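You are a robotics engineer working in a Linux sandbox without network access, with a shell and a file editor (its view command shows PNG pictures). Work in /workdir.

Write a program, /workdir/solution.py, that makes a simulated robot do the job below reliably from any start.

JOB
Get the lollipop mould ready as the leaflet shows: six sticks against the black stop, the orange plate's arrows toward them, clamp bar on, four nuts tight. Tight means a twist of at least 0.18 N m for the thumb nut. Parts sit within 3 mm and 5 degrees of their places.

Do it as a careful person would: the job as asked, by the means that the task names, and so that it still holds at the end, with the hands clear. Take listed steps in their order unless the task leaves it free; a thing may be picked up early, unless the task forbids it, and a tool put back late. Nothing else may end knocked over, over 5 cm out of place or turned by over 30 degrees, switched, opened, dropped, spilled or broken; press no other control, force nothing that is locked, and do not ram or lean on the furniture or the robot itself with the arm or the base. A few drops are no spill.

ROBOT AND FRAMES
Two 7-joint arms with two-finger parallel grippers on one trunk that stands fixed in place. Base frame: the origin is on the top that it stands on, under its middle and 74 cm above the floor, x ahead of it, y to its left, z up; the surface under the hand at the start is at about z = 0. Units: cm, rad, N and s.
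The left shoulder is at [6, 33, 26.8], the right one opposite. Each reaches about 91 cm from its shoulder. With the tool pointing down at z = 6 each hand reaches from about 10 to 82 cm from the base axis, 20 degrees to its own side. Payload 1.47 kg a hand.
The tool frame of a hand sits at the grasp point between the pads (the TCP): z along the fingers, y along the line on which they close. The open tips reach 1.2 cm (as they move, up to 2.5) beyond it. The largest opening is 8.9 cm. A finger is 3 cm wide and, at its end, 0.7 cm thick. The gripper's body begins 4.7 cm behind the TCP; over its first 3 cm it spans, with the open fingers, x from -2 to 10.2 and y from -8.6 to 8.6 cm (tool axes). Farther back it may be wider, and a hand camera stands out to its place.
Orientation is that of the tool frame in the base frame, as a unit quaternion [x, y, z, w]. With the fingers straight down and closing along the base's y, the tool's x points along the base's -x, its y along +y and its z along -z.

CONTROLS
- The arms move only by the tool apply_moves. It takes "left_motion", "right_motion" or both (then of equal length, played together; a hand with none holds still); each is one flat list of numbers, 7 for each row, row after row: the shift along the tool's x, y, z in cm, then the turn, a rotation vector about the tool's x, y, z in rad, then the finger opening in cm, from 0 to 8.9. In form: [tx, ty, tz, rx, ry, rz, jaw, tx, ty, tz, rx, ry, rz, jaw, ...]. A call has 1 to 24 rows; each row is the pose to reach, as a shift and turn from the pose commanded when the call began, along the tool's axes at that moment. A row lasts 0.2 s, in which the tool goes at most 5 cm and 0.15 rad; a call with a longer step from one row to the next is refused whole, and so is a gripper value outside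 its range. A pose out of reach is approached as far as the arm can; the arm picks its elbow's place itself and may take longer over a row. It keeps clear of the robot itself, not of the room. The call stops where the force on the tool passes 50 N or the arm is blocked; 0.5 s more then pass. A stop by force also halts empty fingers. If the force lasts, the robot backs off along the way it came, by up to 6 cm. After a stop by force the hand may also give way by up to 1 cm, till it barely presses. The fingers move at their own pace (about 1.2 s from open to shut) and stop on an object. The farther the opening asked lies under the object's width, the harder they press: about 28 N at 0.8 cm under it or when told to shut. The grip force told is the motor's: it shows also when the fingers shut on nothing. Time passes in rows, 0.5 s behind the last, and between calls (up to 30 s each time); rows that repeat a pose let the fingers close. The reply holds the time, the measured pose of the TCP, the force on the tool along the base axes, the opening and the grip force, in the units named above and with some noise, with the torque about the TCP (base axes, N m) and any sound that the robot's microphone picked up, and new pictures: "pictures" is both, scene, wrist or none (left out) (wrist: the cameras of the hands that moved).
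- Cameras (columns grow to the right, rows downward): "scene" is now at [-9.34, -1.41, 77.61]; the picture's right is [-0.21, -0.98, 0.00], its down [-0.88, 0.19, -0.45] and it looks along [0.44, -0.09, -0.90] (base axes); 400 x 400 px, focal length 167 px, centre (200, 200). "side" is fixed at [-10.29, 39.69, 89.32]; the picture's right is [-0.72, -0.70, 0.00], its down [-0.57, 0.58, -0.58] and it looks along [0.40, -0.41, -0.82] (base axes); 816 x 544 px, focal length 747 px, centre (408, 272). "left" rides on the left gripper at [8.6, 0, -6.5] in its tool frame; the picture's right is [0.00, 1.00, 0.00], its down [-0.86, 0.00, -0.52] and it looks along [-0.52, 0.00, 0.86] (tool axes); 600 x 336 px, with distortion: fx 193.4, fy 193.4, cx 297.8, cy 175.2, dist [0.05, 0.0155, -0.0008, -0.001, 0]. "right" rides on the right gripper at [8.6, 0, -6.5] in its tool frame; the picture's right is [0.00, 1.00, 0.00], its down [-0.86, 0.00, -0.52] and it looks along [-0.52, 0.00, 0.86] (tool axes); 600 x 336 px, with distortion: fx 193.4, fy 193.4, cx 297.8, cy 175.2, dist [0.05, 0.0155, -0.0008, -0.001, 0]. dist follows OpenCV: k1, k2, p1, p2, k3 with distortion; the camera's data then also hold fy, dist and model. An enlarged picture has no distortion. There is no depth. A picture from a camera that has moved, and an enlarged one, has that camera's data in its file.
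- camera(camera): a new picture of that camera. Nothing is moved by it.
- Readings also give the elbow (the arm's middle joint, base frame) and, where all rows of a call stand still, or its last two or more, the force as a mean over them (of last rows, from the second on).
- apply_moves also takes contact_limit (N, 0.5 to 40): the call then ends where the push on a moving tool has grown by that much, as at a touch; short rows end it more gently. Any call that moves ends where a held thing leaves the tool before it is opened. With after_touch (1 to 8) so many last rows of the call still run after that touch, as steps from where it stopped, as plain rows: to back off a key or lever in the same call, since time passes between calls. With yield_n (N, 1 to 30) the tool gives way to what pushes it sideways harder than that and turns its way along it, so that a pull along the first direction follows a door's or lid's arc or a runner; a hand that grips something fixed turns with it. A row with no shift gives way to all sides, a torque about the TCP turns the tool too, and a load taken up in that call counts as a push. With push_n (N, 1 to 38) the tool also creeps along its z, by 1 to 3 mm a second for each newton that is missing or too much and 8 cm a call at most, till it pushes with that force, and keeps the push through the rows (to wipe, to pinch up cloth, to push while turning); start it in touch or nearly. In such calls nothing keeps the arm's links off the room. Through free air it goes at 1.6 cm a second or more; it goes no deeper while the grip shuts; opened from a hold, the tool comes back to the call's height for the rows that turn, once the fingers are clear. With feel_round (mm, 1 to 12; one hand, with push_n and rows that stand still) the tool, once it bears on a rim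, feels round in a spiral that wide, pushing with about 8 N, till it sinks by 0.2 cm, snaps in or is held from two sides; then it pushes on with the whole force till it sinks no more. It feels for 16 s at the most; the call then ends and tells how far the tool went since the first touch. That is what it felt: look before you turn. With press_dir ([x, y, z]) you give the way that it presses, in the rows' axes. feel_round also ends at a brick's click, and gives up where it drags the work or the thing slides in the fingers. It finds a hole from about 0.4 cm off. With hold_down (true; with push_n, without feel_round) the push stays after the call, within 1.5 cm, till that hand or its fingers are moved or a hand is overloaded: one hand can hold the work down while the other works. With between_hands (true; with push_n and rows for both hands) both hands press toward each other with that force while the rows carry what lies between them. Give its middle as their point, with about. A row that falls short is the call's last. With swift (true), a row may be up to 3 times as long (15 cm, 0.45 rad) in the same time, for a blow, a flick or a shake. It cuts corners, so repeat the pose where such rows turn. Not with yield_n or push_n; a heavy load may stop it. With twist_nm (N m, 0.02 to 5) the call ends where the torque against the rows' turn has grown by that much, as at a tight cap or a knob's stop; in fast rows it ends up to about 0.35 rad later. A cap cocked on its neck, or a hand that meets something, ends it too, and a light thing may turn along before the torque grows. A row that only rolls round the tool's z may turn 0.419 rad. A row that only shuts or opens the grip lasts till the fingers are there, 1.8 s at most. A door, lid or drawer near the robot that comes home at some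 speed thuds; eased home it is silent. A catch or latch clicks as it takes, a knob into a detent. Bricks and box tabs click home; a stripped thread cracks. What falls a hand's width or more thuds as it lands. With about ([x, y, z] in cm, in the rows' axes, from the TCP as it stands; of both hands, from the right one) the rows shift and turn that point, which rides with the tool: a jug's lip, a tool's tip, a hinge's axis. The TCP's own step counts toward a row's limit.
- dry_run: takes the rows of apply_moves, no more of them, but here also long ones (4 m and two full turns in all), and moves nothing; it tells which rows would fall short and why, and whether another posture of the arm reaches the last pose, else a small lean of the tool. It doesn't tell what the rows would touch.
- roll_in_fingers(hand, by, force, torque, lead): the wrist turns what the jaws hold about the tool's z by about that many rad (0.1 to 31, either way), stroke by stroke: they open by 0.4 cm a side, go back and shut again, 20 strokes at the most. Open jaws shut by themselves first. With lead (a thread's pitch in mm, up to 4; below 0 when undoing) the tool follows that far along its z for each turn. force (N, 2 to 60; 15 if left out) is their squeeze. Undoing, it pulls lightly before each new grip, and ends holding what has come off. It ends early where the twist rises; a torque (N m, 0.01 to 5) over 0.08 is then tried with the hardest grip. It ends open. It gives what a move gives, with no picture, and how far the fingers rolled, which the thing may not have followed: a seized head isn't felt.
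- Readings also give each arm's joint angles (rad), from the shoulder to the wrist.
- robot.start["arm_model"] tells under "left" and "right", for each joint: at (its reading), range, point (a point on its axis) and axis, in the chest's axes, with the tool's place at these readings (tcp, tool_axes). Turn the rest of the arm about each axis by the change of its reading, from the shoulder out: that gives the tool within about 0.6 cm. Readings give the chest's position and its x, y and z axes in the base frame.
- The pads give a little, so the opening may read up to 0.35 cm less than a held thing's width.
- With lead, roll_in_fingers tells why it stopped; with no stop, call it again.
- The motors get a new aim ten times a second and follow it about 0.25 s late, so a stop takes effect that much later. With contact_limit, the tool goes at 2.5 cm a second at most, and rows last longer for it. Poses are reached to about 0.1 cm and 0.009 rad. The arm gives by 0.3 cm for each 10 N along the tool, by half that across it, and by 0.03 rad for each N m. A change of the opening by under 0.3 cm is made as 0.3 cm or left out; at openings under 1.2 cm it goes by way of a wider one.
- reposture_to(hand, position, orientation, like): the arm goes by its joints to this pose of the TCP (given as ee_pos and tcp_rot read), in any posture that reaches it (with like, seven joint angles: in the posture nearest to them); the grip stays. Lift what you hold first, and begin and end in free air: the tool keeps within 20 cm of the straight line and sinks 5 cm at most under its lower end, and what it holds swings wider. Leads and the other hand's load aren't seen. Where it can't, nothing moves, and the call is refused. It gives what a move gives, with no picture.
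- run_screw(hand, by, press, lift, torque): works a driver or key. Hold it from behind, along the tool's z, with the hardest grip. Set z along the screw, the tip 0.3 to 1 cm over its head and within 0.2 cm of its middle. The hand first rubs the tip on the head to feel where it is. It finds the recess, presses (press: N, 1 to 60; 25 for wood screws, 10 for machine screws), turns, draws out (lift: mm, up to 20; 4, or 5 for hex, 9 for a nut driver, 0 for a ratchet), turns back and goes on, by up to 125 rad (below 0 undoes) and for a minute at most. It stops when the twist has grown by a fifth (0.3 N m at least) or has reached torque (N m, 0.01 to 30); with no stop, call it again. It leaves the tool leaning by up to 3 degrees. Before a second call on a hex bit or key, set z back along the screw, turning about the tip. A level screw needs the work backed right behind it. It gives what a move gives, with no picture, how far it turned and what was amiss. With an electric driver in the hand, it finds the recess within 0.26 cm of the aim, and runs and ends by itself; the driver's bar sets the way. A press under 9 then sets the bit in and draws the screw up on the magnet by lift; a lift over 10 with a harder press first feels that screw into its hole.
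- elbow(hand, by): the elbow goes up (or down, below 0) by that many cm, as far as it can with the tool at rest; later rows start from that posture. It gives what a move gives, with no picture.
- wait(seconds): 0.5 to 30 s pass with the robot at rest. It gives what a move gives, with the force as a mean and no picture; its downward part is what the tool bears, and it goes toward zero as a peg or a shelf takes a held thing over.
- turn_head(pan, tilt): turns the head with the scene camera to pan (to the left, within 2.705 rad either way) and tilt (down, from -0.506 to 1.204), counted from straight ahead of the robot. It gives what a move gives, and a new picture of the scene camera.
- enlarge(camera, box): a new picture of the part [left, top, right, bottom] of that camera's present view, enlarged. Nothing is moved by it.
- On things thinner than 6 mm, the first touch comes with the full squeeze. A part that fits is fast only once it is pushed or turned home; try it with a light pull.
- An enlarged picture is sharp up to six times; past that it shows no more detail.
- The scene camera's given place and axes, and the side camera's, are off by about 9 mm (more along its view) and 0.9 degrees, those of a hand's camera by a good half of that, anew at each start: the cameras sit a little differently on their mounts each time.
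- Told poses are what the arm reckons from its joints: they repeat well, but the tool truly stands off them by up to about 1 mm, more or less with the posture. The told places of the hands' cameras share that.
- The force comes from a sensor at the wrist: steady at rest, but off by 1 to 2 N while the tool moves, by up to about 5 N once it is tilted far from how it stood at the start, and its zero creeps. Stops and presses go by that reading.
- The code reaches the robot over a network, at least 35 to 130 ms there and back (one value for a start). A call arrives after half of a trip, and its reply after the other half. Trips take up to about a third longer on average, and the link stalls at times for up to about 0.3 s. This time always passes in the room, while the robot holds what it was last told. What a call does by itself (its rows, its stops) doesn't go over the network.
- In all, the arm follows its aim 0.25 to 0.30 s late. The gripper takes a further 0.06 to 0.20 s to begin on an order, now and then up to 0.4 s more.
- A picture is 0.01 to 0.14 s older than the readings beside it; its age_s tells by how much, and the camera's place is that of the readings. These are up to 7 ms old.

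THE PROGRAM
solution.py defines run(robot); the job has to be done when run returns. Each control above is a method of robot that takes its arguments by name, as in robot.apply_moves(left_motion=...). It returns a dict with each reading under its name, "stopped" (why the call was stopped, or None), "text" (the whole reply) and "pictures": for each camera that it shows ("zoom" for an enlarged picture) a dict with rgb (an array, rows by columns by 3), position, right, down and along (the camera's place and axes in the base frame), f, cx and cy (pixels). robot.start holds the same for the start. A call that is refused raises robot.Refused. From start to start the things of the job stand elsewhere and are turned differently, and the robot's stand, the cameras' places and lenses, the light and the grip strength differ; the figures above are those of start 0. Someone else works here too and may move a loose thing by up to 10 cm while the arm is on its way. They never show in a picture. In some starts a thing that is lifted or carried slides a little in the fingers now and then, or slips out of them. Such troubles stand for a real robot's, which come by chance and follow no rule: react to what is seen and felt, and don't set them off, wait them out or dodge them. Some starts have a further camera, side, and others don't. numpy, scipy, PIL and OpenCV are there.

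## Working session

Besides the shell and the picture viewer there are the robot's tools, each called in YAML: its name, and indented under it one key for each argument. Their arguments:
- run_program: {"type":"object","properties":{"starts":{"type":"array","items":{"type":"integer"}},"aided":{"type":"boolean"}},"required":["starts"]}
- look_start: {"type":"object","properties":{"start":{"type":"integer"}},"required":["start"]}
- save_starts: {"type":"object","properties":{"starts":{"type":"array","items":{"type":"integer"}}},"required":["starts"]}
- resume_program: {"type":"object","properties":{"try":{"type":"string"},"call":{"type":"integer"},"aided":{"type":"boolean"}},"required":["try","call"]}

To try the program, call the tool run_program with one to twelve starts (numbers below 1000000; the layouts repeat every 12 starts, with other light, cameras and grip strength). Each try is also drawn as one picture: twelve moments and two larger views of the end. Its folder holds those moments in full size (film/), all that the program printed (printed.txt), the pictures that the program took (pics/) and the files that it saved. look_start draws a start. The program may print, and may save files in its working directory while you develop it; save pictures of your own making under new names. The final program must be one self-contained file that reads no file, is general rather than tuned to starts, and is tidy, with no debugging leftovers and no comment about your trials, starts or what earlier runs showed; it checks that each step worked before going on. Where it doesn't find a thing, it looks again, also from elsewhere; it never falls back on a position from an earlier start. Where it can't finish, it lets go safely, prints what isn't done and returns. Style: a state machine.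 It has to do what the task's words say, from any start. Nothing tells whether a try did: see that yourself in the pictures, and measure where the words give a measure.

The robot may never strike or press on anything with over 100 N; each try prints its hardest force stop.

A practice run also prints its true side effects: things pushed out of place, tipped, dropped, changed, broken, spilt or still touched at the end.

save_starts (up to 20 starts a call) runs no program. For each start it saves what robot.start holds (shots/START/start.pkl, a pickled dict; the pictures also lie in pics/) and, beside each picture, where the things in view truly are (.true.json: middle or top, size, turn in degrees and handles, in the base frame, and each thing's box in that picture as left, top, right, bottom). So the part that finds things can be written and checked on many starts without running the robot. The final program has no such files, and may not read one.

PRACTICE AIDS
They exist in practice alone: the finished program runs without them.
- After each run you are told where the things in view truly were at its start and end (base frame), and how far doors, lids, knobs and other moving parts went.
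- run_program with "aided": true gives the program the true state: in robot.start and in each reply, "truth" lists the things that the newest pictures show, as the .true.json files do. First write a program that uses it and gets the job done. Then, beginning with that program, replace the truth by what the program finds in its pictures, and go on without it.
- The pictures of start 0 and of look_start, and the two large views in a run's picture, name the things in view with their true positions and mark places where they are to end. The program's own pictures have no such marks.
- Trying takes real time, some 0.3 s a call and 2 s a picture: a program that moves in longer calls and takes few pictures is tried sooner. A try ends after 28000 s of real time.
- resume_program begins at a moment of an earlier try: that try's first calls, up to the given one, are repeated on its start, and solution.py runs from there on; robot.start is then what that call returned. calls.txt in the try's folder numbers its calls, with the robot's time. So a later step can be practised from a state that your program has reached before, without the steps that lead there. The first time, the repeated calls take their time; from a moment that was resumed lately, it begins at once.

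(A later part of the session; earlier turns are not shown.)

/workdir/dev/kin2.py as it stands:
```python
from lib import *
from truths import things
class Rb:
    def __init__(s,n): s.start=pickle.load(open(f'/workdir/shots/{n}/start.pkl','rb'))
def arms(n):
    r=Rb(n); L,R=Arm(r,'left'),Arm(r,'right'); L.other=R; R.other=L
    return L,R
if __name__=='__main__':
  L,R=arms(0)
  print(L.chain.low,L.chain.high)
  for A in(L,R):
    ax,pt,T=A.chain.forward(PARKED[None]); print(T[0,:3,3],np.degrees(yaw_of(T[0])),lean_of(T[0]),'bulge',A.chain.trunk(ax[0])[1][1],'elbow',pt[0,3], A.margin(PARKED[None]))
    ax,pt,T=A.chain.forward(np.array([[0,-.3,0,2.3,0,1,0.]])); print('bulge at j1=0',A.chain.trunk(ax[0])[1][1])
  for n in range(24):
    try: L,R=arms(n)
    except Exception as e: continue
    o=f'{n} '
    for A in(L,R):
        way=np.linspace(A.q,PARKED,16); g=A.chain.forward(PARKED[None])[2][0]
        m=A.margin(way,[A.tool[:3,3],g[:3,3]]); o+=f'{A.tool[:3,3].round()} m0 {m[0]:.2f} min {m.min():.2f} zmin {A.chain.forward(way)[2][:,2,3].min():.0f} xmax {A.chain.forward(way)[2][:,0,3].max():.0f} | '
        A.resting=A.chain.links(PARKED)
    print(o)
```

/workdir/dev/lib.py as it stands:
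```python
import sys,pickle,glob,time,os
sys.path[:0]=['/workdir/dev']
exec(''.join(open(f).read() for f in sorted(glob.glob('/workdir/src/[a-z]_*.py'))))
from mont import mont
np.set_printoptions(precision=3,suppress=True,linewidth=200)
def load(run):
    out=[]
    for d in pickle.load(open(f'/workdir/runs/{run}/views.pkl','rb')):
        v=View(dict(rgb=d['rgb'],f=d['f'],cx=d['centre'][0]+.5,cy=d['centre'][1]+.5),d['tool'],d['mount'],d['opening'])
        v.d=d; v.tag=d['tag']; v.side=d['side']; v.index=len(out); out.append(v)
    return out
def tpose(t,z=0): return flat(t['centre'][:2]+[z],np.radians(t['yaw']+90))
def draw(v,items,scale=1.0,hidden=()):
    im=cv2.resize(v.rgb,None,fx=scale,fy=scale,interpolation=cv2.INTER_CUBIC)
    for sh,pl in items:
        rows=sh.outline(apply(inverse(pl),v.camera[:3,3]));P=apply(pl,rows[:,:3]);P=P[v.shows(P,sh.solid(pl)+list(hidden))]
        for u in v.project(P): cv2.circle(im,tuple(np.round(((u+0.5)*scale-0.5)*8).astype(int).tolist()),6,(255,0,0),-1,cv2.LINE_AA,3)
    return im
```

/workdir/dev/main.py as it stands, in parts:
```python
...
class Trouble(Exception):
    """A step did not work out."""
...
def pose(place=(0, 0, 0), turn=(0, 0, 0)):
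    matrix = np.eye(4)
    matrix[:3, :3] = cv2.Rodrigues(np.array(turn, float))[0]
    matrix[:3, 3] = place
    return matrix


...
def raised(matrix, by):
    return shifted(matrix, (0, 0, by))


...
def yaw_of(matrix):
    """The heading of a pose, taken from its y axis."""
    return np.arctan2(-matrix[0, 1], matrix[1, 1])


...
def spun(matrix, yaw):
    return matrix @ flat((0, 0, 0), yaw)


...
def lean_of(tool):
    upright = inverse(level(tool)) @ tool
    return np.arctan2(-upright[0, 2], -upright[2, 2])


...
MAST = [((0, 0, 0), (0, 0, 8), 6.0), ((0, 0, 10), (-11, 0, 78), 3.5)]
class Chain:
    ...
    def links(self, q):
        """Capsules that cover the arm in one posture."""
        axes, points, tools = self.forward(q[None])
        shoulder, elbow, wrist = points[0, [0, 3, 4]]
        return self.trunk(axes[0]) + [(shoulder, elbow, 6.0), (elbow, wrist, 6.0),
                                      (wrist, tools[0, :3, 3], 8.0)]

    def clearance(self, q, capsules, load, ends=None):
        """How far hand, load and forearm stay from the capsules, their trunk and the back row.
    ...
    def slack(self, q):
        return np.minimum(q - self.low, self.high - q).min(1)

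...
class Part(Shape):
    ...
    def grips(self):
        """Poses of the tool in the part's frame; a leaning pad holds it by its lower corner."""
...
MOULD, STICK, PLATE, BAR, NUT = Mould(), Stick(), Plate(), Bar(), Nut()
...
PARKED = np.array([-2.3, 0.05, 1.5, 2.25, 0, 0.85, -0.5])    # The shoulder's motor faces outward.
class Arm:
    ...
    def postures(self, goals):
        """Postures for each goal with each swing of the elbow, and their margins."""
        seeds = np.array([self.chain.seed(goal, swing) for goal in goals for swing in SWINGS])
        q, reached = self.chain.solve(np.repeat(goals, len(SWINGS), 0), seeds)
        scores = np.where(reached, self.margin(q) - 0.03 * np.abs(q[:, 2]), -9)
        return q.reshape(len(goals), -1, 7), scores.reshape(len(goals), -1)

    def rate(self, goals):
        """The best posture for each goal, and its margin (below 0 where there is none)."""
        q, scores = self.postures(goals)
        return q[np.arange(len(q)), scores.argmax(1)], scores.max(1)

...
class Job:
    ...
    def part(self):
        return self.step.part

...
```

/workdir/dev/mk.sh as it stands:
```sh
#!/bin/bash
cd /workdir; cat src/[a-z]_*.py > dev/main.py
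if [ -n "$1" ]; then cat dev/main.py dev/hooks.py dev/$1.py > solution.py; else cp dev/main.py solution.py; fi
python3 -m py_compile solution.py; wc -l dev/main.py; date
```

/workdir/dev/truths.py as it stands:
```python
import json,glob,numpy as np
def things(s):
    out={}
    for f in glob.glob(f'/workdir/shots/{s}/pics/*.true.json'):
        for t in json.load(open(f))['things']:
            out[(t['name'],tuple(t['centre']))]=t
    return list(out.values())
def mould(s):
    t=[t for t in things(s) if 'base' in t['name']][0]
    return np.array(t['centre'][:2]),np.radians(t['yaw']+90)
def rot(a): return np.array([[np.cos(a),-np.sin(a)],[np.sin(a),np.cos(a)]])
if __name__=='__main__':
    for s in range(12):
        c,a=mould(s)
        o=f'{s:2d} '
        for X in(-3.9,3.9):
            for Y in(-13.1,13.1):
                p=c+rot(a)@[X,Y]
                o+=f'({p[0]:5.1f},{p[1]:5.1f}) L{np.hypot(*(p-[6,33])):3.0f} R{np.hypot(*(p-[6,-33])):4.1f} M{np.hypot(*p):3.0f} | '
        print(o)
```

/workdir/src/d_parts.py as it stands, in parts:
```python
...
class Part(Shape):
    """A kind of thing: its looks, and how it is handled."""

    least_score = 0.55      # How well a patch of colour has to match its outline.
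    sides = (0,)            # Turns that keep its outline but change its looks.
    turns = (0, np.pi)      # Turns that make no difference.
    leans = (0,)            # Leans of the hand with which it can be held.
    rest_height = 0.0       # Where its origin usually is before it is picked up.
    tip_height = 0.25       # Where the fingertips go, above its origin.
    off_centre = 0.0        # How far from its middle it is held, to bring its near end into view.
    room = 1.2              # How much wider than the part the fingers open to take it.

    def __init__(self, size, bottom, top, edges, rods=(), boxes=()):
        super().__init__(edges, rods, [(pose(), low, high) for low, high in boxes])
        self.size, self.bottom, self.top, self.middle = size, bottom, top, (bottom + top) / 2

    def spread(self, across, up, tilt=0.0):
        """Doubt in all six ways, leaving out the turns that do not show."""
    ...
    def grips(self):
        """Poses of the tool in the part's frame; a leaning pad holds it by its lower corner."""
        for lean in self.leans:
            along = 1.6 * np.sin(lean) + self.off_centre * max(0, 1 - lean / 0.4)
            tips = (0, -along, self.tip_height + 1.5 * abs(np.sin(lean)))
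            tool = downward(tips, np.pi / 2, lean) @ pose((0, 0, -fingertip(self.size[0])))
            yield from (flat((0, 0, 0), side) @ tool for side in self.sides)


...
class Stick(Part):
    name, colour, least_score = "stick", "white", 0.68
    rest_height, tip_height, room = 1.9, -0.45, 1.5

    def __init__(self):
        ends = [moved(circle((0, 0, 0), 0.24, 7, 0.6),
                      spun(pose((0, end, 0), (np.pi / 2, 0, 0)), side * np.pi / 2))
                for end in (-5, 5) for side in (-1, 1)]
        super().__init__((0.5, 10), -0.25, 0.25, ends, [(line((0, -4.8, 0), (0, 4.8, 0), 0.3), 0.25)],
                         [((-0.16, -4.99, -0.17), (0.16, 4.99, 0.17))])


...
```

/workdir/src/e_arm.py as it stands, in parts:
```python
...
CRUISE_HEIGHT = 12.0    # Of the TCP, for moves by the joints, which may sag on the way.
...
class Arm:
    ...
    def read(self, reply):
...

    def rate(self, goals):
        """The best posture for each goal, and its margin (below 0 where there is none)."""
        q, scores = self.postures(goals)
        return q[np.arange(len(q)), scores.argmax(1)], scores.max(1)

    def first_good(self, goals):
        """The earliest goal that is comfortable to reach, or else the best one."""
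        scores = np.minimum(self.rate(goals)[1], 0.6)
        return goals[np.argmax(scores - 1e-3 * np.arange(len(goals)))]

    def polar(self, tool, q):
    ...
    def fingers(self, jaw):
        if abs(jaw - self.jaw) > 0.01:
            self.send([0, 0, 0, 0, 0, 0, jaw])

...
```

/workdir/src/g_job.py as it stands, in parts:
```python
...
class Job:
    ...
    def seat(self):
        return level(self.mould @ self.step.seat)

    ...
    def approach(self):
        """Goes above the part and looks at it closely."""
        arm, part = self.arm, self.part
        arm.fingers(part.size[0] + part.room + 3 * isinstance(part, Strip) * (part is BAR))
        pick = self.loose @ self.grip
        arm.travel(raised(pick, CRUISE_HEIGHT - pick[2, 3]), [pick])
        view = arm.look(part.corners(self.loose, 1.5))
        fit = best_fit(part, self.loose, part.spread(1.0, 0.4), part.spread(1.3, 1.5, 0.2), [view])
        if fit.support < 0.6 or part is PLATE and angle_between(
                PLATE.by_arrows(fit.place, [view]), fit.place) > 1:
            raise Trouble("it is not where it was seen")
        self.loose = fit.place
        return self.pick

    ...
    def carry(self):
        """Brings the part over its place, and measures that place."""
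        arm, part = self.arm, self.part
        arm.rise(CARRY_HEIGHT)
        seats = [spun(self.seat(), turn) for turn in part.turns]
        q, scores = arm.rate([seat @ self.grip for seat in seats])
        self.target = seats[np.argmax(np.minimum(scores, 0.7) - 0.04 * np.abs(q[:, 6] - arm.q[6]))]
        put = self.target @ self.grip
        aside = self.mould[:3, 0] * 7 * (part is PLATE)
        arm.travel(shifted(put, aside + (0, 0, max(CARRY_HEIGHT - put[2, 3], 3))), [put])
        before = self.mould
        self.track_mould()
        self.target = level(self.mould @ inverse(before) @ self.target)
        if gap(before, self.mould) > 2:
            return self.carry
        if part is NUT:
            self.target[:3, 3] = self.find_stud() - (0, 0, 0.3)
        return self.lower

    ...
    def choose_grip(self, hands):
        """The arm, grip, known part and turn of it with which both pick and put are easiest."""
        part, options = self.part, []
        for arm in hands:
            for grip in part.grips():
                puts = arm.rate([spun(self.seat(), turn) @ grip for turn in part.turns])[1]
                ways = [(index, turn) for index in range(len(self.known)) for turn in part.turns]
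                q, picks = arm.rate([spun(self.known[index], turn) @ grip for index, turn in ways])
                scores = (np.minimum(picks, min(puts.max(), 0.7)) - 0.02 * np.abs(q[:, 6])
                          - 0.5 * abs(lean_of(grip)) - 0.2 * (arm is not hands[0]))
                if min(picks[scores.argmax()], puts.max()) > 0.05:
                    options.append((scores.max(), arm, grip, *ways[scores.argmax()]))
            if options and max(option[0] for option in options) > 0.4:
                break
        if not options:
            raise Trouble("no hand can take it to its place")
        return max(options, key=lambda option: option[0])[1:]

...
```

```bash
cd /workdir/dev && cat > kin3.py <<'EOF'
from kin2 import *
def setup(n):
    L,R=arms(n); T=things(n)
    for A in(L,R): A.resting=A.chain.links(PARKED); A.mould=tpose([t for t in T if 'mould base' in t['name']][0])
    return L,R,T,L.mould
def why(A,G):
    q,sc=A.postures([G]); q=q[0]
    return ' ; '.join(f"{s:.2f} sl{A.chain.slack(x[None])[0]:.2f}@{np.minimum(x-A.chain.low,A.chain.high-x).argmin()+1} cl{A.chain.clearance(x[None],MAST+A.other.resting,[])[0]:.1f}" for x,s in zip(q,sc[0]))
if __name__=='__main__':
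  L,R,T,M=setup(10)
  g=next(STICK.grips())
  for y in(2,6,10):
    for t in(0,np.pi):
        G=spun(M@pose((-0.9,y,2)),t)@g; print(y,G[:3,3].round(1),round(np.degrees(yaw_of(G))),why(L,G)); print('    ',L.rate([G])[0].round(2))
  for t in T:
    if 'lollipop stick' in t['name']:
        print(t['centre'],[L.rate([spun(tpose(t,1.9),np.pi/2+a)@g])[1].round(2) for a in(0,np.pi)])
  for n in range(12):
    L,R,T,M=setup(n); o=f'{n} '
    for part,nm,seat in((PLATE,'top plate',(3.9,0,2)),(BAR,'clamp bar',(-3.9,0,2.3))):
        P=tpose([t for t in T if nm in t['name']][0],1.4); o+=f'| {P[:2,3]} '
        for g in part.grips():
            o+=f"l{lean_of(g):.1f}:{R.rate([spun(P,a)@g for a in part.turns])[1].max():.1f}/{R.rate([spun(M@pose(seat),a)@g for a in part.turns])[1].max():.1f} "
    print(o)
EOF
python3 kin3.py
```

```text
2 [19.4 16.8  4. ] 84 0.02 sl0.01@4 cl3.1 ; 0.15 sl0.04@4 cl0.8 ; 0.15 sl0.04@4 cl4.2 ; 0.04 sl0.06@4 cl0.2 ; 0.20 sl0.06@4 cl4.6
     [[ 1.45 -0.65 -0.88  3.1  -0.84  0.68 -0.27]]
2 [19.4 16.8  4. ] -96 0.03 sl0.01@4 cl3.1 ; 0.16 sl0.04@4 cl0.8 ; 0.15 sl0.04@4 cl4.1 ; 0.05 sl0.06@4 cl0.2 ; 0.16 sl0.05@4 cl4.2
     [[ 1.36 -0.61 -0.75  3.11 -0.73  0.63  2.8 ]]
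6 [19.8 20.8  4. ] 84 -0.33 sl-0.08@4 cl0.5 ; -0.33 sl-0.04@4 cl-0.9 ; -0.18 sl-0.04@4 cl1.8 ; -0.51 sl-0.03@4 cl-1.5 ; -0.13 sl-0.03@4 cl2.1
     [[ 1.2  -0.84 -0.88  3.19 -0.91  0.81 -0.43]]
6 [19.8 20.8  4. ] -96 -0.33 sl-0.08@4 cl0.5 ; -0.32 sl-0.04@4 cl-0.9 ; -0.17 sl-0.04@4 cl1.8 ; -0.51 sl-0.03@4 cl-1.4 ; -0.13 sl-0.03@4 cl2.2
     [[ 1.2  -0.84 -0.88  3.18 -0.91  0.81  2.72]]
10 [20.3 24.7  4. ] 84 -0.62 sl-0.16@4 cl-1.4 ; -0.76 sl-0.11@4 cl-2.2 ; -0.46 sl-0.11@4 cl-0.2 ; -0.88 sl-0.10@4 cl-2.5 ; -0.42 sl-0.10@4 cl0.1
     [[ 0.91 -1.03 -0.89  3.26 -0.96  0.96 -0.66]]
10 [20.3 24.7  4. ] -96 -0.62 sl-0.15@4 cl-1.4 ; -0.75 sl-0.11@4 cl-2.2 ; -0.46 sl-0.11@4 cl-0.2 ; -0.87 sl-0.10@4 cl-2.5 ; -0.42 sl-0.10@4 cl0.1
     [[ 0.91 -1.02 -0.89  3.26 -0.95  0.96  2.49]]
[35.8, 55.6, 1.9] [array([1.]), array([1.])]
[35.5, 52.0, 1.9] [array([1.]), array([1.])]
[35.3, 48.4, 1.9] [array([1.]), array([1.])]
[35.0, 44.9, 1.9] [array([1.]), array([1.])]
[34.7, 41.3, 1.9] [array([1.]), array([1.])]
[34.5, 37.7, 1.9] [array([-0.29]), array([0.98])]
0 | [ 31.6 -43.6] l-0.0:1.0/1.0 l-0.0:1.0/1.0 l0.3:1.0/1.0 l0.3:1.0/0.8 l0.5:1.0/1.0 l0.5:1.0/0.7 | [ 24.3 -40.3] l-0.0:0.1/1.0 l0.3:0.3/1.0 l0.5:0.6/1.0 
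1 | [ 29.8 -41. ] l-0.0:0.7/1.0 l-0.0:0.7/1.0 l0.3:0.9/1.0 l0.3:0.9/1.0 l0.5:1.0/1.0 l0.5:1.0/1.0 | [ 22.2 -38.5] l-0.0:-0.2/1.0 l0.3:-0.1/0.9 l0.5:0.3/1.0 
2 | [ 26.8 -40.6] l-0.0:0.3/1.0 l-0.0:0.3/1.0 l0.3:0.4/1.0 l0.3:0.8/1.0 l0.5:0.5/1.0 l0.5:1.0/1.0 | [ 18.8 -39.8] l-0.0:-0.4/1.0 l0.3:-0.2/1.0 l0.5:0.4/1.0 
3 | [ 31.3 -45.2] l-0.0:1.0/0.7 l-0.0:1.0/0.7 l0.3:0.8/1.0 l0.3:1.0/0.1 l0.5:0.8/1.0 l0.5:1.0/0.4 | [ 23.3 -46.3] l-0.0:0.7/0.4 l0.3:0.9/1.0 l0.5:1.0/0.6 
4 | [ 30.7 -51.8] l-0.0:1.0/0.8 l-0.0:1.0/0.8 l0.3:1.0/1.0 l0.3:1.0/0.3 l0.5:1.0/1.0 l0.5:1.0/0.2 | [ 22.9 -50.2] l-0.0:0.9/0.8 l0.3:1.0/1.0 l0.5:1.0/1.0 
5 | [ 30.1 -38.1] l-0.0:0.6/1.0 l-0.0:0.6/1.0 l0.3:0.5/1.0 l0.3:1.0/1.0 l0.5:0.6/1.0 l0.5:1.0/1.0 | [ 22.3 -39.6] l-0.0:0.1/0.7 l0.3:0.3/0.4 l0.5:0.9/0.8 
6 | [ 27.4 -41.4] l-0.0:0.4/1.0 l-0.0:0.4/1.0 l0.3:0.3/1.0 l0.3:1.0/1.0 l0.5:0.3/1.0 l0.5:1.0/1.0 | [ 19.5 -42.1] l-0.0:-0.0/1.0 l0.3:0.2/1.0 l0.5:0.8/1.0 
7 | [ 28.8 -45.7] l-0.0:0.8/1.0 l-0.0:0.8/1.0 l0.3:0.4/1.0 l0.3:1.0/1.0 l0.5:0.3/1.0 l0.5:1.0/1.0 | [ 21.5 -49. ] l-0.0:0.8/1.0 l0.3:1.0/1.0 l0.5:1.0/1.0 
8 | [ 34.1 -41.4] l-0.0:1.0/1.0 l-0.0:1.0/1.0 l0.3:1.0/1.0 l0.3:1.0/1.0 l0.5:0.9/1.0 l0.5:1.0/1.0 | [ 26.3 -39.5] l-0.0:0.3/1.0 l0.3:0.5/1.0 l0.5:0.9/1.0 
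9 | [ 28.1 -45.3] l-0.0:0.7/1.0 l-0.0:0.7/1.0 l0.3:0.3/1.0 l0.3:1.0/1.0 l0.5:0.1/1.0 l0.5:1.0/1.0 | [ 20.7 -48.5] l-0.0:0.7/1.0 l0.3:1.0/1.0 l0.5:1.0/1.0 
10 | [ 22.  -18.9] l-0.0:0.2/1.0 l-0.0:0.2/1.0 l0.3:0.9/0.9 l0.3:-0.2/1.0 l0.5:1.0/0.9 l0.5:-0.3/1.0 | [ 14.  -18.9] l-0.0:0.1/1.0 l0.3:0.3/1.0 l0.5:1.0/1.0 
11 | [ 43.  -44.8] l-0.0:1.0/1.0 l-0.0:1.0/1.0 l0.3:1.0/1.0 l0.3:1.0/1.0 l0.5:1.0/1.0 l0.5:1.0/1.0 | [ 35.6 -41.9] l-0.0:1.0/1.0 l0.3:1.0/1.0 l0.5:1.0/1.0 
```

```bash
cd /workdir && python3 - <<'EOF'
s=open('src/d_parts.py').read()
s=s.replace('''            along = 1.6 * np.sin(lean) +''','''            along = self.corner_shift * np.sin(lean) +''')
s=s.replace('''    off_centre = 0.0 ''','''    corner_shift = 1.6      # How far a leaning pad's lower corner is moved toward its middle.
    off_centre = 0.0 ''')
s=s.replace('''    rest_height, tip_height, room = 1.9, -0.45, 1.5
''','''    rest_height, tip_height, room = 1.9, -0.55, 1.5
    leans, corner_shift = (0, 0.3, -0.3), 0.5
''')
open('src/d_parts.py','w').write(s)
s=open('src/g_job.py').read()
a=s.index("        part, options = self.part, []\n        for arm in hands:"); b=s.index('        if not options:\n            raise Trouble("no hand can take')
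s=s[:a]+'''        part, options = self.part, []
        ways = [(index, turn) for index in range(len(self.known)) for turn in part.turns]
        for arm in hands:
            for grip in part.grips():
                cost = 0.3 * abs(lean_of(grip)) + 0.25 * (arm is not hands[0])
                if options and max(option[0] for option in options) > 0.33 - cost:
                    continue
                put = arm.rate_low([spun(self.seat(), turn) @ grip for turn in part.turns])[1].max()
                q, picks = arm.rate_low([spun(self.known[index], turn) @ grip for index, turn in ways])
                scores = np.minimum(picks, min(put, 0.4)) + 0.02 * picks - 0.015 * np.abs(q[:, 6]) - cost
                if min(picks[scores.argmax()], put) > 0.05:
                    options.append((scores.max(), arm, grip, *ways[scores.argmax()]))
'''+s[b:]
s=s.replace("q, scores = arm.rate([seat @ self.grip for seat in seats])","q, scores = arm.rate_low([seat @ self.grip for seat in seats])")
s=s.replace("np.minimum(scores, 0.7) - 0.04","np.minimum(scores, 0.6) - 0.04")
s=s.replace("arm.fingers(part.size[0] + part.room + 3 * isinstance(part, Strip) * (part is BAR))","arm.fingers(part.size[0] + part.room + 2 * (part is BAR))")
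open('src/g_job.py','w').write(s)
s=open('src/e_arm.py').read()
s=s.replace('''    def rate(self, goals):
        """The best posture for each goal, and its margin (below 0 where there is none)."""
        q, scores = self.postures(goals)
        return q[np.arange(len(q)), scores.argmax(1)], scores.max(1)
''','''    def rate(self, goals):
        """The best posture for each goal, and its margin (below 0 where there is none).

        A goal low over the table also has to leave room for the way down to it.
        """
        q, scores = self.postures(goals)
        above = [raised(goal, max(0, CRUISE_HEIGHT - goal[2, 3])) for goal in goals]
        scores = np.minimum(scores, self.postures(above)[1])
        return q[np.arange(len(q)), scores.argmax(1)], scores.max(1)
''')
open('src/e_arm.py','w').write(s)
EOF
sed -i 's/rate_low/rate/g' src/g_job.py; cd dev
(python3 mock.py 0 1 2 3 4 5 > o1.txt 2>&1 &  python3 mock.py 6 7 8 9 10 11 > o2.txt 2>&1; wait); cat o1.txt o2.txt | uniq | grep -v ready | cut -c1-250
```

```text
0 sim 642 cpu 8 {'r': 31, 'a': 341, 'short': 0} sL sL sL sL sL sL oR cR0.5 nL [L0 4.9] nL [L0 3.1] nL [L0 4.9] nL-0.3 [L0 4.2]
1 sim 622 cpu 8 {'r': 34, 'a': 320, 'short': 0} sL sL sL sL sL sL oR cR0.5 nL [L0 4.9] nL [L0 4.9] nL-0.3 [L0 4.9] nL-0.5 [L0 4.9]
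2 sim 613 cpu 7 {'r': 38, 'a': 320, 'short': 0} sL sL sL sL sL sL oR cR0.5 nL [L0 4.9] nL-0.3 [L0 4.9] nL-0.3 [L0 4.9] nL-0.3 [L0 4.9]
3 sim 837 cpu 9 {'r': 33, 'a': 527, 'short': 0} sL sL sL sL sL sL oR cR nL [L0 4.9] nL-0.3 [L-0.5 1.4] nL-0.3 [L0 3.7] nL-0.3 [L0 1.0]
4 sim 724 cpu 8 {'r': 35, 'a': 361, 'short': 2} sL sL sL sL sL sL oR cR nL [L0 4.9] nL-0.3 [L-0.5 2.3] nL [L0 4.9] nL-0.3 [L0 4.4]
5 sim 624 cpu 7 {'r': 34, 'a': 348, 'short': 0} sL sL sL sL sL sL oR cR0.3 nL [L0 4.9] nL-0.3 [L0 3.3] nL-0.3 [L0 4.9] nL-0.3 [L0 3.5]
6 sim 620 cpu 8 {'r': 36, 'a': 321, 'short': 2} sL sL sL sL sL sL oR cR0.5 nL [L0 4.9] nL [L0 4.9] nL-0.3 [L0 4.9] nL-0.5 [L0 4.9]
7 sim 625 cpu 7 {'r': 37, 'a': 321, 'short': 2} sL sL sL sL sL sL oR cR nL [L0 4.9] nL [L0 4.9] nL-0.3 [L0 4.9] nL-0.3 [L0 4.9]
8 sim 619 cpu 8 {'r': 35, 'a': 320, 'short': 0} sL sL sL sL sL sL oR cR nL [L0 4.9] nL-0.3 [L0 4.9] nL-0.3 [L0 4.9] nL-0.5 [L0 4.9]
9 sim 620 cpu 7 {'r': 37, 'a': 321, 'short': 0} sL sL sL sL sL sL oR cR nL [L0 4.9] nL [L0 4.9] nL-0.3 [L0 4.9] nL-0.3 [L0 4.9]
10 sim 676 cpu 8 {'r': 51, 'a': 335, 'short': 0} sL sL sL sL0.3 sL0.3 sL-0.3 oR0.3 cR0.5 nL-0.3 [R0 4.9] nL [L0 4.2] nL-0.3 [L0 4.9] nL-0.5 [R0 3.7]
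11 sim 617 cpu 7 {'r': 34, 'a': 319, 'short': 0} sL sL sL sL sL sL oR cR nL [L0 4.9] nL [L0 4.9] nL [L0 4.9] nL-0.5 [L0 4.9]
```

```bash
cd /workdir && echo "TRIES=3" > dev/t_dev.py && dev/mk.sh t_dev
```

```text
1375 dev/main.py
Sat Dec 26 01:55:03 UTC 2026
```

run_program:
  starts: [24,31,34]
  aided: true

```text
start 24: the program ran to its end; ended at 447 s after 291 calls; force stops 0; side effects: none; picture: runs/010_start24/film.png
truly, at the start (base frame, cm): lollipop mould base middle [18.7, -8.5, 2.0], turned -91.0 degrees; lollipop stick middle [32.4, 24.1, 1.9], turned -80.0 degrees; lollipop stick middle [33.0, 20.6, 1.9], turned -80.0 degrees; lollipop stick middle [33.7, 17.0, 1.9], turned -80.0 degrees; lollipop stick middle [34.3, 13.5, 1.9], turned -80.0 degrees; lollipop stick middle [34.9, 9.9, 1.9], turned -80.0 degrees; lollipop stick middle [35.6, 6.4, 1.9], turned -80.0 degrees; mould top plate middle [31.6, -43.6, 1.9], turned -114.0 degrees; clamp bar middle [24.3, -40.3, 1.8], turned -114.0 degrees; thumb nut middle [30.4, 30.5, 0.8], turned -100.0 degrees; thumb nut middle [16.9, 14.9, 0.8], turned -102.0 degrees; thumb nut middle [19.2, 9.8, 0.8], turned -81.0 degrees; thumb nut middle [35.3, -2.0, 0.8], turned -116.0 degrees; mould leaflet middle [52.0, -7.2, 13.3], turned -90.0 degrees; stick rest middle [34.0, 15.2, 1.1], turned -80.0 degrees; cocoa butter tub middle [63.5, 23.5, 4.8], turned -90.0 degrees
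truly, at the end (base frame, cm): lollipop mould base middle [18.7, -8.5, 2.0], turned -91.0 degrees; lollipop stick middle [16.5, -14.6, 1.2], turned 179.0 degrees; lollipop stick middle [33.0, 20.6, 2.4], turned -80.0 degrees; lollipop stick middle [33.1, 20.6, 2.0], turned -80.0 degrees; lollipop stick middle [17.5, -18.5, 1.3], turned -2.0 degrees; lollipop stick middle [34.9, 9.9, 1.9], turned -80.0 degrees; lollipop stick middle [35.6, 6.4, 1.9], turned -80.0 degrees; mould top plate middle [31.6, -43.6, 1.9], turned -114.0 degrees; clamp bar middle [24.3, -40.3, 1.8], turned -114.0 degrees; thumb nut middle [30.4, 30.5, 0.8], turned -100.0 degrees; thumb nut middle [16.9, 14.9, 0.8], turned -102.0 degrees; thumb nut middle [19.2, 9.8, 0.8], turned -81.0 degrees; thumb nut middle [35.3, -2.0, 0.8], turned -116.0 degrees; milk powder tub middle [63.5, -62.0, 4.8], turned -90.0 degrees; plate rest middle [27.9, -42.0, 0.7], turned -114.0 degrees; icing sugar tub middle [63.5, -43.5, 4.8], turned -90.0 degrees
stick 1: the left hand was stopped on its way
stick 2: it is not to be seen in its place
stick 2: it does not sit right
stick 2: it came to rest 2 mm too high
Not done: stick 2, stick 3, stick 4, stick 5, stick 6, orange plate, clamp bar, nut 1, nut 2, nut 3, nut 4
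sim 447s real 755s

start 31: the program ran to its end; ended at 142 s after 113 calls; force stops 0; side effects: none; picture: runs/010_start31/film.png
truly, at the start (base frame, cm): lollipop mould base middle [25.3, -9.9, 2.0], turned -83.0 degrees; lollipop stick middle [37.6, 29.6, 1.9], turned -82.0 degrees; lollipop stick middle [38.1, 26.1, 1.9], turned -82.0 degrees; lollipop stick middle [38.6, 22.5, 1.9], turned -82.0 degrees; lollipop stick middle [39.1, 18.9, 1.9], turned -82.0 degrees; lollipop stick middle [39.6, 15.4, 1.9], turned -82.0 degrees; lollipop stick middle [40.2, 11.8, 1.9], turned -82.0 degrees; mould top plate middle [28.8, -45.7, 1.9], turned -66.0 degrees; clamp bar middle [21.5, -49.0, 1.8], turned -66.0 degrees; thumb nut middle [21.1, 32.1, 0.8], turned -63.0 degrees; thumb nut middle [23.3, 23.8, 0.8], turned -66.0 degrees; thumb nut middle [20.3, 14.7, 0.8], turned -99.0 degrees; thumb nut middle [22.0, 9.7, 0.8], turned -69.0 degrees; mould leaflet middle [61.9, -10.2, 13.3], turned -93.0 degrees; stick rest middle [38.9, 20.7, 1.1], turned -82.0 degrees; sprinkles tub middle [68.5, 42.0, 4.8], turned -90.0 degrees
truly, at the end (base frame, cm): lollipop mould base middle [25.3, -9.9, 2.0], turned -82.0 degrees; lollipop stick middle [37.5, 29.7, 1.9], turned -82.0 degrees; lollipop stick middle [38.1, 26.1, 1.9], turned -82.0 degrees; lollipop stick middle [38.5, 22.4, 1.9], turned -82.0 degrees; lollipop stick middle [23.9, -16.2, 1.3], turned 7.0 degrees; lollipop stick middle [23.4, -16.3, 1.3], turned 7.0 degrees; lollipop stick middle [25.9, -20.1, 1.2], turned 7.0 degrees; mould top plate middle [28.8, -45.7, 1.9], turned -66.0 degrees; clamp bar middle [21.5, -49.0, 1.8], turned -66.0 degrees; thumb nut middle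 [21.1, 32.1, 0.8], turned -63.0 degrees; thumb nut middle [23.3, 23.8, 0.8], turned -66.0 degrees; thumb nut middle [20.3, 14.7, 0.8], turned -99.0 degrees; thumb nut middle [22.0, 9.7, 0.8], turned -69.0 degrees; plate rest middle [25.2, -47.4, 0.7], turned -66.0 degrees; blue plug middle [30.6, 88.5, 0.6], turned -90.0 degrees; milk powder tub middle [68.5, -62.0, 4.8], turned -90.0 degrees
stick 2: it does not sit right
stick 2: it does not sit right
stick 2: the left hand was stopped on its way
Not done: stick 2, stick 3, stick 4, stick 5, stick 6, orange plate, clamp bar, nut 1, nut 2, nut 3, nut 4
sim 142s real 235s

start 34: the program ran to its end; ended at 214 s after 174 calls; force stops 0; side effects: none; picture: runs/010_start34/film.png
truly, at the start (base frame, cm): lollipop mould base middle [20.1, 14.8, 2.0], turned -96.0 degrees; lollipop stick middle [35.8, 55.6, 1.9], turned -94.0 degrees; lollipop stick middle [35.5, 52.1, 1.9], turned -94.0 degrees; lollipop stick middle [35.3, 48.5, 1.9], turned -94.0 degrees; lollipop stick middle [35.0, 44.9, 1.9], turned -94.0 degrees; lollipop stick middle [34.7, 41.3, 1.9], turned -94.0 degrees; lollipop stick middle [34.5, 37.7, 1.9], turned -94.0 degrees; mould top plate middle [22.1, -18.9, 1.9], turned -91.0 degrees; clamp bar middle [14.1, -18.9, 1.8], turned -91.0 degrees; thumb nut middle [19.0, 48.4, 0.8], turned -72.0 degrees; thumb nut middle [16.7, 35.5, 0.8], turned -68.0 degrees; thumb nut middle [18.9, 42.1, 0.8], turned -109.0 degrees; thumb nut middle [31.7, 25.3, 0.8], turned -88.0 degrees; mould leaflet middle [52.8, 18.1, 13.3], turned -92.0 degrees; icing sugar tub middle [63.5, -18.5, 4.8], turned -90.0 degrees; plate rest middle [18.1, -18.9, 0.7], turned -91.0 degrees
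truly, at the end (base frame, cm): lollipop mould base middle [20.1, 14.8, 2.0], turned -96.0 degrees; lollipop stick middle [18.9, 12.9, 1.5], turned 174.0 degrees; lollipop stick middle [19.3, 12.8, 1.2], turned -6.0 degrees; lollipop stick middle [19.4, 8.7, 1.2], turned -6.0 degrees; lollipop stick middle [20.0, 8.8, 1.2], turned -6.0 degrees; lollipop stick middle [17.8, 4.9, 1.2], turned 175.0 degrees; lollipop stick middle [34.5, 37.8, 1.9], turned -94.0 degrees; mould top plate middle [22.1, -18.9, 1.9], turned -91.0 degrees; clamp bar middle [14.1, -18.9, 1.8], turned -91.0 degrees; thumb nut middle [19.0, 48.4, 0.8], turned -72.0 degrees; thumb nut middle [16.7, 35.5, 0.8], turned -68.0 degrees; thumb nut middle [18.9, 42.1, 0.8], turned -109.0 degrees; thumb nut middle [31.7, 25.3, 0.8], turned -88.0 degrees; stick rest middle [35.1, 46.7, 1.1], turned -94.0 degrees; sprinkles tub middle [63.5, 67.0, 4.8], turned -90.0 degrees; cocoa butter tub middle [63.5, 48.5, 4.8], turned -90.0 degrees
stick 2: it does not sit right
stick 3: it came to rest 2 mm too high
stick 3: it does not sit right
stick 3: it does not sit right
Not done: stick 3, stick 4, stick 5, stick 6, orange plate, clamp bar, nut 1, nut 2, nut 3, nut 4
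sim 214s real 389s
```

```bash
cd /workdir && sed -n 1,105p runs/010_start24/trace.txt | cut -c1-190
```

```text
== stick 1:prepare t=0 call=0
1 4.9 repos L0 [37.98,65.2,16.08] y-162.8 l0.06 w8.88 g0.1 F[-0.1,-0.3,-0.1] T[0.05,0.0,0.01] q[-2.2,0.0,1.4,2.2,0.0,0.8,-0.5] 
2 6.8 repos R0 [38.49,-35.36,24.83] y-99.2 l0.00 w8.88 g0.0 F[-0.1,0.3,-0.1] T[-0.04,0.0,0.0] q[-0.1,-0.5,-0.0,2.4,-0.0,1.2,-1.5] 
3 10.0 repos R0 [38.01,-65.21,16.18] y162.8 l0.05 w8.88 g0.0 F[-0.1,0.0,0.1] T[-0.01,-0.01,0.01] q[-2.1,0.0,1.2,2.2,0.0,0.9,-0.5] 
== stick 1:survey t=10 call=3
4 13.3 repos L0 [38.6,34.95,24.76] y100.6 l-0.00 w8.88 g0.0 F[0.1,-0.1,0.0] T[0.03,0.02,0.0] q[-0.0,-0.5,-0.0,2.4,-0.0,1.2,-1.4] 
5 15.1 repos L0 [29.96,13.95,26.98] y17.3 l0.40 w8.88 g0.1 F[0.0,0.0,0.1] T[0.02,0.01,-0.01] q[0.7,-0.4,-0.2,2.3,0.2,1.5,-2.4] 
6 15.1 enlar [45, 25, 555, 311] view0
7 15.1 dry_r every row is in reach
8 16.4 apply L2 [23.95,8.04,27.01] y17.1 l0.40 w8.88 g0.0 F[0.1,0.0,0.2] T[0.02,0.0,-0.01] q[0.7,-0.4,-0.0,2.3,0.3,1.5,-2.2] 
9 16.4 enlar [45, 25, 555, 311] view1
   # found ['[18.72, -8.18, -0.7] y-1.8 p0.000 r0.000']
== stick 1:find t=16 call=9
== stick 1:calibrate t=16 call=9
10 19.8 repos L0 [19.12,-8.24,16.54] y-1.9 l0.30 w8.88 g0.0 F[-0.1,-0.2,0.1] T[0.04,-0.02,0.0] q[1.1,0.1,0.0,2.2,0.3,1.1,-2.2] 
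11 19.8 enlar [135, 80, 460, 262] view2
   # fit mould [2] sup 0.86 [18.88, -8.45, -0.28] y-1.8 p0.012 r0.009 d [1.7, -2.6, -2.8, 11.8, -9.1, 0.3]
   # fit mould [2] sup 0.86 [18.88, -8.45, -0.28] y-1.8 p0.012 r0.009 d [0.0, -0.0, -0.0, 0.1, -0.3, 0.0]
12 19.8 dry_r every row is in reach
13 22.3 apply L8 [17.42,-16.82,12.42] y49.9 l-0.00 w8.88 g0.1 F[-0.2,-0.4,-0.2] T[0.05,-0.02,0.01] q[1.4,0.3,-0.1,2.0,0.0,0.9,-0.9] 
14 22.3 enlar [43, 9, 588, 315] view3
   # fit mould [3] sup 0.90 [18.81, -8.59, 0.07] y-1.8 p0.005 r0.001 d [1.5, 1.2, 0.7, 4.4, -0.8, 0.1]
   # fit mould [3] sup 0.90 [18.81, -8.59, 0.07] y-1.8 p0.005 r0.001 d [0.0, 0.0, -0.0, 0.1, -0.2, -0.2]
15 22.3 dry_r every row is in reach
16 24.6 apply L7 [19.13,-2.86,12.43] y101.8 l0.01 w8.88 g0.0 F[0.0,0.0,0.0] T[0.01,0.0,0.01] q[1.4,-0.1,-0.1,2.5,-0.0,0.8,-0.1] 
17 24.6 enlar [111, 0, 600, 274] view4
   # fit mould [4] sup 0.94 [18.55, -8.49, 0.02] y-1.5 p-0.002 r-0.002 d [-0.3, -0.0, 0.2, -2.1, 1.9, 0.8]
   # fit mould [4] sup 0.94 [18.55, -8.49, 0.02] y-1.5 p-0.002 r-0.002 d [-0.0, 0.0, 0.0, -0.0, 0.1, 0.0]
18 24.6 dry_r every row is in reach
19 27.1 apply L8 [17.46,-8.11,12.47] y159.0 l0.25 w8.88 g0.1 F[0.3,0.1,0.0] T[-0.02,0.06,0.0] q[1.3,-0.1,0.1,2.5,-0.4,0.6,1.3] 
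20 27.1 enlar [32, 1, 554, 293] view5
   # fit mould [5] sup 0.94 [18.57, -8.51, 0.0] y-1.4 p-0.002 r-0.003 d [-0.0, -0.2, 0.1, -2.4, 2.9, 0.4]
   # fit mould [5] sup 0.94 [18.57, -8.51, 0.0] y-1.4 p-0.002 r-0.003 d [-0.0, 0.0, 0.0, -0.0, 0.1, 0.0]
   # mount [ 0.22  0.02 -0.33] [  9.71 -10.58  -8.23] [18.58, -8.51, 0.01] y-1.5 p0.000 r-0.000
== stick 1:survey t=27 call=20
21 32.2 repos L0 [30.0,13.95,27.02] y17.0 l0.40 w8.88 g0.2 F[0.0,0.0,-0.1] T[0.02,0.0,-0.01] q[0.7,-0.4,-0.2,2.3,0.2,1.5,-2.4] 
22 32.2 enlar [45, 25, 555, 311] view6
23 32.2 dry_r every row is in reach
24 33.3 apply L2 [23.97,8.04,26.97] y17.3 l0.40 w8.88 g0.1 F[0.2,-0.4,-0.3] T[0.08,0.06,-0.04] q[0.8,-0.4,-0.0,2.3,0.3,1.5,-2.2] 
25 33.3 enlar [45, 25, 555, 311] view7
26 38.7 repos L0 [29.96,42.09,26.99] y28.6 l0.40 w8.88 g0.0 F[0.5,0.1,-0.2] T[0.01,0.07,-0.02] q[0.4,-0.5,-0.7,2.3,-0.2,1.7,-2.7] 
27 38.7 enlar [45, 25, 555, 311] view8
28 38.7 dry_r every row is in reach
29 39.8 apply L2 [24.04,35.95,26.97] y28.6 l0.40 w8.88 g0.1 F[0.5,-0.1,0.0] T[0.03,0.07,-0.03] q[0.4,-0.8,-0.5,2.5,-0.1,1.7,-2.6] 
30 39.8 enlar [45, 25, 555, 311] view9
31 45.2 repos L0 [23.87,-4.11,26.92] y0.0 l0.40 w8.88 g0.1 F[-0.1,-0.3,-0.4] T[0.06,0.01,-0.02] q[1.1,-0.0,-0.1,2.0,0.3,1.5,-2.3] 
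32 45.2 enlar [45, 25, 555, 311] view10
33 45.2 dry_r every row is in reach
34 46.4 apply L2 [18.1,-9.92,27.14] y0.0 l0.40 w8.88 g0.0 F[-0.2,-0.4,-0.4] T[0.08,0.0,-0.04] q[1.1,0.0,-0.0,1.9,0.4,1.4,-2.1] 
35 46.4 enlar [45, 25, 555, 311] view11
36 52.8 repos L0 [31.97,24.0,26.99] y86.0 l0.40 w8.88 g0.1 F[0.8,0.2,0.4] T[0.02,0.12,-0.07] q[-0.3,-0.8,0.2,2.6,0.5,1.4,-1.9] 
37 52.8 enlar [45, 25, 555, 311] view12
38 52.8 dry_r every row is in reach
39 54.1 apply L2 [25.99,18.03,26.97] y86.0 l0.40 w8.88 g0.0 F[1.1,0.0,0.5] T[0.05,0.16,-0.08] q[-0.2,-1.0,0.3,2.7,0.7,1.5,-1.7] 
40 54.1 enlar [45, 25, 555, 311] view13
41 63.6 repos L0 [29.98,-4.03,27.06] y-80.4 l0.40 w8.88 g0.0 F[-1.2,-0.9,-0.6] T[0.17,-0.17,-0.06] q[1.9,0.3,-1.0,1.6,0.1,1.7,2.6] 
42 63.6 enlar [45, 25, 555, 311] view14
43 63.6 dry_r every row is in reach
44 64.7 apply L2 [24.05,-10.0,26.9] y-79.9 l0.40 w8.88 g0.1 F[-0.8,-1.1,-0.1] T[0.16,-0.12,-0.03] q[1.9,0.4,-0.9,1.5,0.2,1.7,2.7] 
45 64.7 enlar [45, 25, 555, 311] view15
46 72.1 repos L0 [37.89,26.16,24.81] y174.7 l-0.01 w8.88 g0.1 F[-0.1,-0.5,-0.1] T[0.08,-0.01,0.01] q[0.2,-0.5,0.0,2.4,0.0,1.2,0.1] 
47 75.8 repos L0 [32.0,49.98,26.99] y80.2 l0.40 w8.88 g0.1 F[0.8,0.0,0.3] T[0.05,0.13,-0.06] q[-0.6,-0.3,-0.2,2.2,0.2,1.5,-2.5] 
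48 75.8 enlar [45, 25, 555, 311] view16
49 75.8 dry_r every row is in reach
50 76.9 apply L2 [25.98,43.99,26.96] y80.4 l0.39 w8.88 g0.1 F[1.0,0.3,0.5] T[0.01,0.16,-0.07] q[-0.6,-0.6,-0.1,2.5,0.2,1.6,-2.4] 
51 76.9 enlar [45, 25, 555, 311] view17
   # found []
52 83.2 repos L0 [38.01,65.12,16.13] y-162.8 l0.05 w8.88 g0.1 F[-0.5,0.0,0.0] T[0.02,-0.05,0.01] q[-2.2,0.0,1.4,2.2,0.0,0.8,-0.5] 
== stick 1:calibrate t=83 call=52
53 86.5 repos R0 [38.41,-29.55,24.82] y-93.0 l-0.00 w8.88 g0.1 F[0.2,-0.1,0.2] T[0.02,0.02,0.02] q[0.1,-0.5,-0.0,2.4,-0.0,1.2,-1.4] 
54 88.3 repos R0 [19.06,-8.36,16.66] y-1.4 l0.30 w8.88 g0.1 F[0.0,-0.2,0.1] T[0.03,0.0,0.0] q[1.1,-0.5,-0.1,2.6,0.2,1.1,-2.3] 
55 88.3 enlar [135, 79, 460, 261] view18
   # fit mould [18] sup 0.86 [18.65, -7.29, -0.87] y-1.2 p0.001 r-0.005 d [0.4, 12.2, -8.9, 0.8, 5.3, 4.8]
   # fit mould [18] sup 0.86 [18.65, -7.29, -0.87] y-1.2 p0.001 r-0.006 d [-0.0, -0.0, 0.0, 0.0, 0.2, -0.0]
56 88.3 dry_r every row is in reach
57 90.6 apply R7 [17.99,0.93,11.78] y-53.0 l-0.00 w8.88 g0.2 F[0.0,0.2,0.1] T[-0.02,-0.01,0.02] q[0.9,-0.2,0.3,2.6,0.1,0.7,-1.1] 
58 90.6 enlar [13, 10, 554, 314] view19
   # fit mould [19] sup 0.81 [19.58, -7.81, 0.01] y-1.0 p-0.001 r0.005 d [9.7, -4.8, 0.1, -1.5, -5.1, 2.4]
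   # fit mould [19] sup 0.80 [19.58, -7.81, 0.01] y-1.0 p-0.002 r0.006 d [0.0, -0.0, -0.0, -0.0, -0.6, 0.0]
59 92.5 repos R0 [20.07,-14.44,12.02] y-104.5 l-0.00 w8.88 g0.1 F[-0.1,0.0,0.1] T[0.0,0.0,0.02] q[0.3,-0.9,0.7,2.9,0.6,1.1,-0.9] 
60 92.5 enlar [0, 0, 483, 271] view20
   # fit mould [20] sup 0.95 [18.55, -8.53, -0.01] y-1.3 p-0.001 r-0.000 d [-0.3, 0.0, -0.1, -0.2, 0.3, 0.1]
   # fit mould [20] sup 0.95 [18.55, -8.53, -0.01] y-1.3 p-0.001 r-0.000 d [-0.0, -0.0, -0.0, -0.0, 0.0, -0.0]
61 96.1 repos R0 [18.01,-10.05,11.95] y-161.7 l0.25 w8.88 g0.1 F[0.0,-0.1,0.2] T[0.01,0.0,0.02] q[1.7,-0.9,-0.6,3.0,-0.8,0.9,1.5] 
62 96.1 enlar [45, 2, 566, 294] view21
   # fit mould [21] sup 0.93 [18.53, -8.51, -0.02] y-1.5 p0.001 r-0.001 d [-0.5, 0.0, -0.2, 2.1, 0.7, -0.8]
   # fit mould [21] sup 0.93 [18.53, -8.51, -0.02] y-1.5 p0.001 r-0.001 d [-0.0, -0.0, -0.0, 0.0, 0.0, -0.0]
   # mount [-1.15  0.1  -0.86] [-1.44 -3.08  2.9 ] [18.56, -8.5, -0.01] y-1.4 p-0.000 r0.000
== stick 1:survey t=96 call=62
63 101.4 repos R0 [29.97,-13.97,26.98] y-17.2 l0.40 w8.88 g0.1 F[0.1,-0.1,0.2] T[0.02,0.0,0.01] q[0.7,-0.4,-0.2,2.3,0.2,1.5,-2.4] 
64 101.4 enlar [45, 25, 555, 311] view22
65 101.4 dry_r every row is in reach
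66 102.6 apply R2 [24.0,-8.03,26.97] y-17.1 l0.40 w8.88 g0.0 F[0.0,0.1,0.1] T[0.0,-0.01,0.02] q[0.7,-0.4,-0.0,2.3,0.3,1.5,-2.2] 
67 102.6 enlar [45, 25, 555, 311] view23
   # found ['[34.32, 13.53, 1.87] y-79.8 p-0.000 r-0.000', '[33.09, 20.83, 1.63] y-80.0 p0.000 r0.000', '[33.68, 17.13, 1.79] y-79.8 p0.000 r0.000', '[32.39, 24.27, 1.75] y-79.8 p0.000 r0.00
68 109.1 repos R0 [28.92,-56.18,24.77] y163.3 l-0.01 w8.88 g0.2 F[-0.1,0.1,0.1] T[-0.01,-0.01,0.02] q[-0.8,-0.5,-0.0,2.5,-0.0,1.2,-0.5] 
69 111.5 repos R0 [38.02,-65.14,16.11] y162.9 l0.05 w8.88 g0.1 F[-0.1,0.2,0.1] T[-0.02,-0.01,0.01] q[-2.1,0.0,1.3,2.2,0.0,0.9,-0.5] 
== stick 1:approach t=112 call=69
70 113.3 apply L1 [37.98,65.15,16.12] y-162.8 l0.06 w1.95 g0.1 F[0.1,-0.6,-0.1] T[0.09,0.03,0.01] q[-2.2,0.0,1.4,2.2,0.0,0.8,-0.5] 
71 116.3 repos L0 [37.73,40.61,24.81] y-167.4 l-0.01 w1.95 g0.0 F[-0.1,-0.3,-0.1] T[0.06,0.01,0.01] q[-0.2,-0.5,-0.0,2.4,-0.0,1.2,-0.0] 
72 117.7 repos L0 [32.35,24.27,12.03] y-169.6 l0.00 w1.95 g0.0 F[0.1,-0.4,0.0] T[0.06,0.03,0.01] q[0.3,-0.5,0.0,2.9,0.0,0.8,0.5] 
73 117.7 enlar [176, 84, 420, 221] view24
   # fit stick [24] sup 0.98 [32.37, 24.11, 1.89] y100.1 p-0.000 r-0.000 d [-1.6, 0.5, 1.4, 0.0, 0.0, -0.9]
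== stick 1:pick t=118 call=73
74 118.8 apply L2 [32.36,24.15,5.2] y-170.1 l-0.01 w1.95 g0.0 F[-0.2,-0.5,-0.2] T[0.08,-0.01,0.01] q[0.3,-0.3,0.0,2.9,0.0,0.5,0.5] 
```

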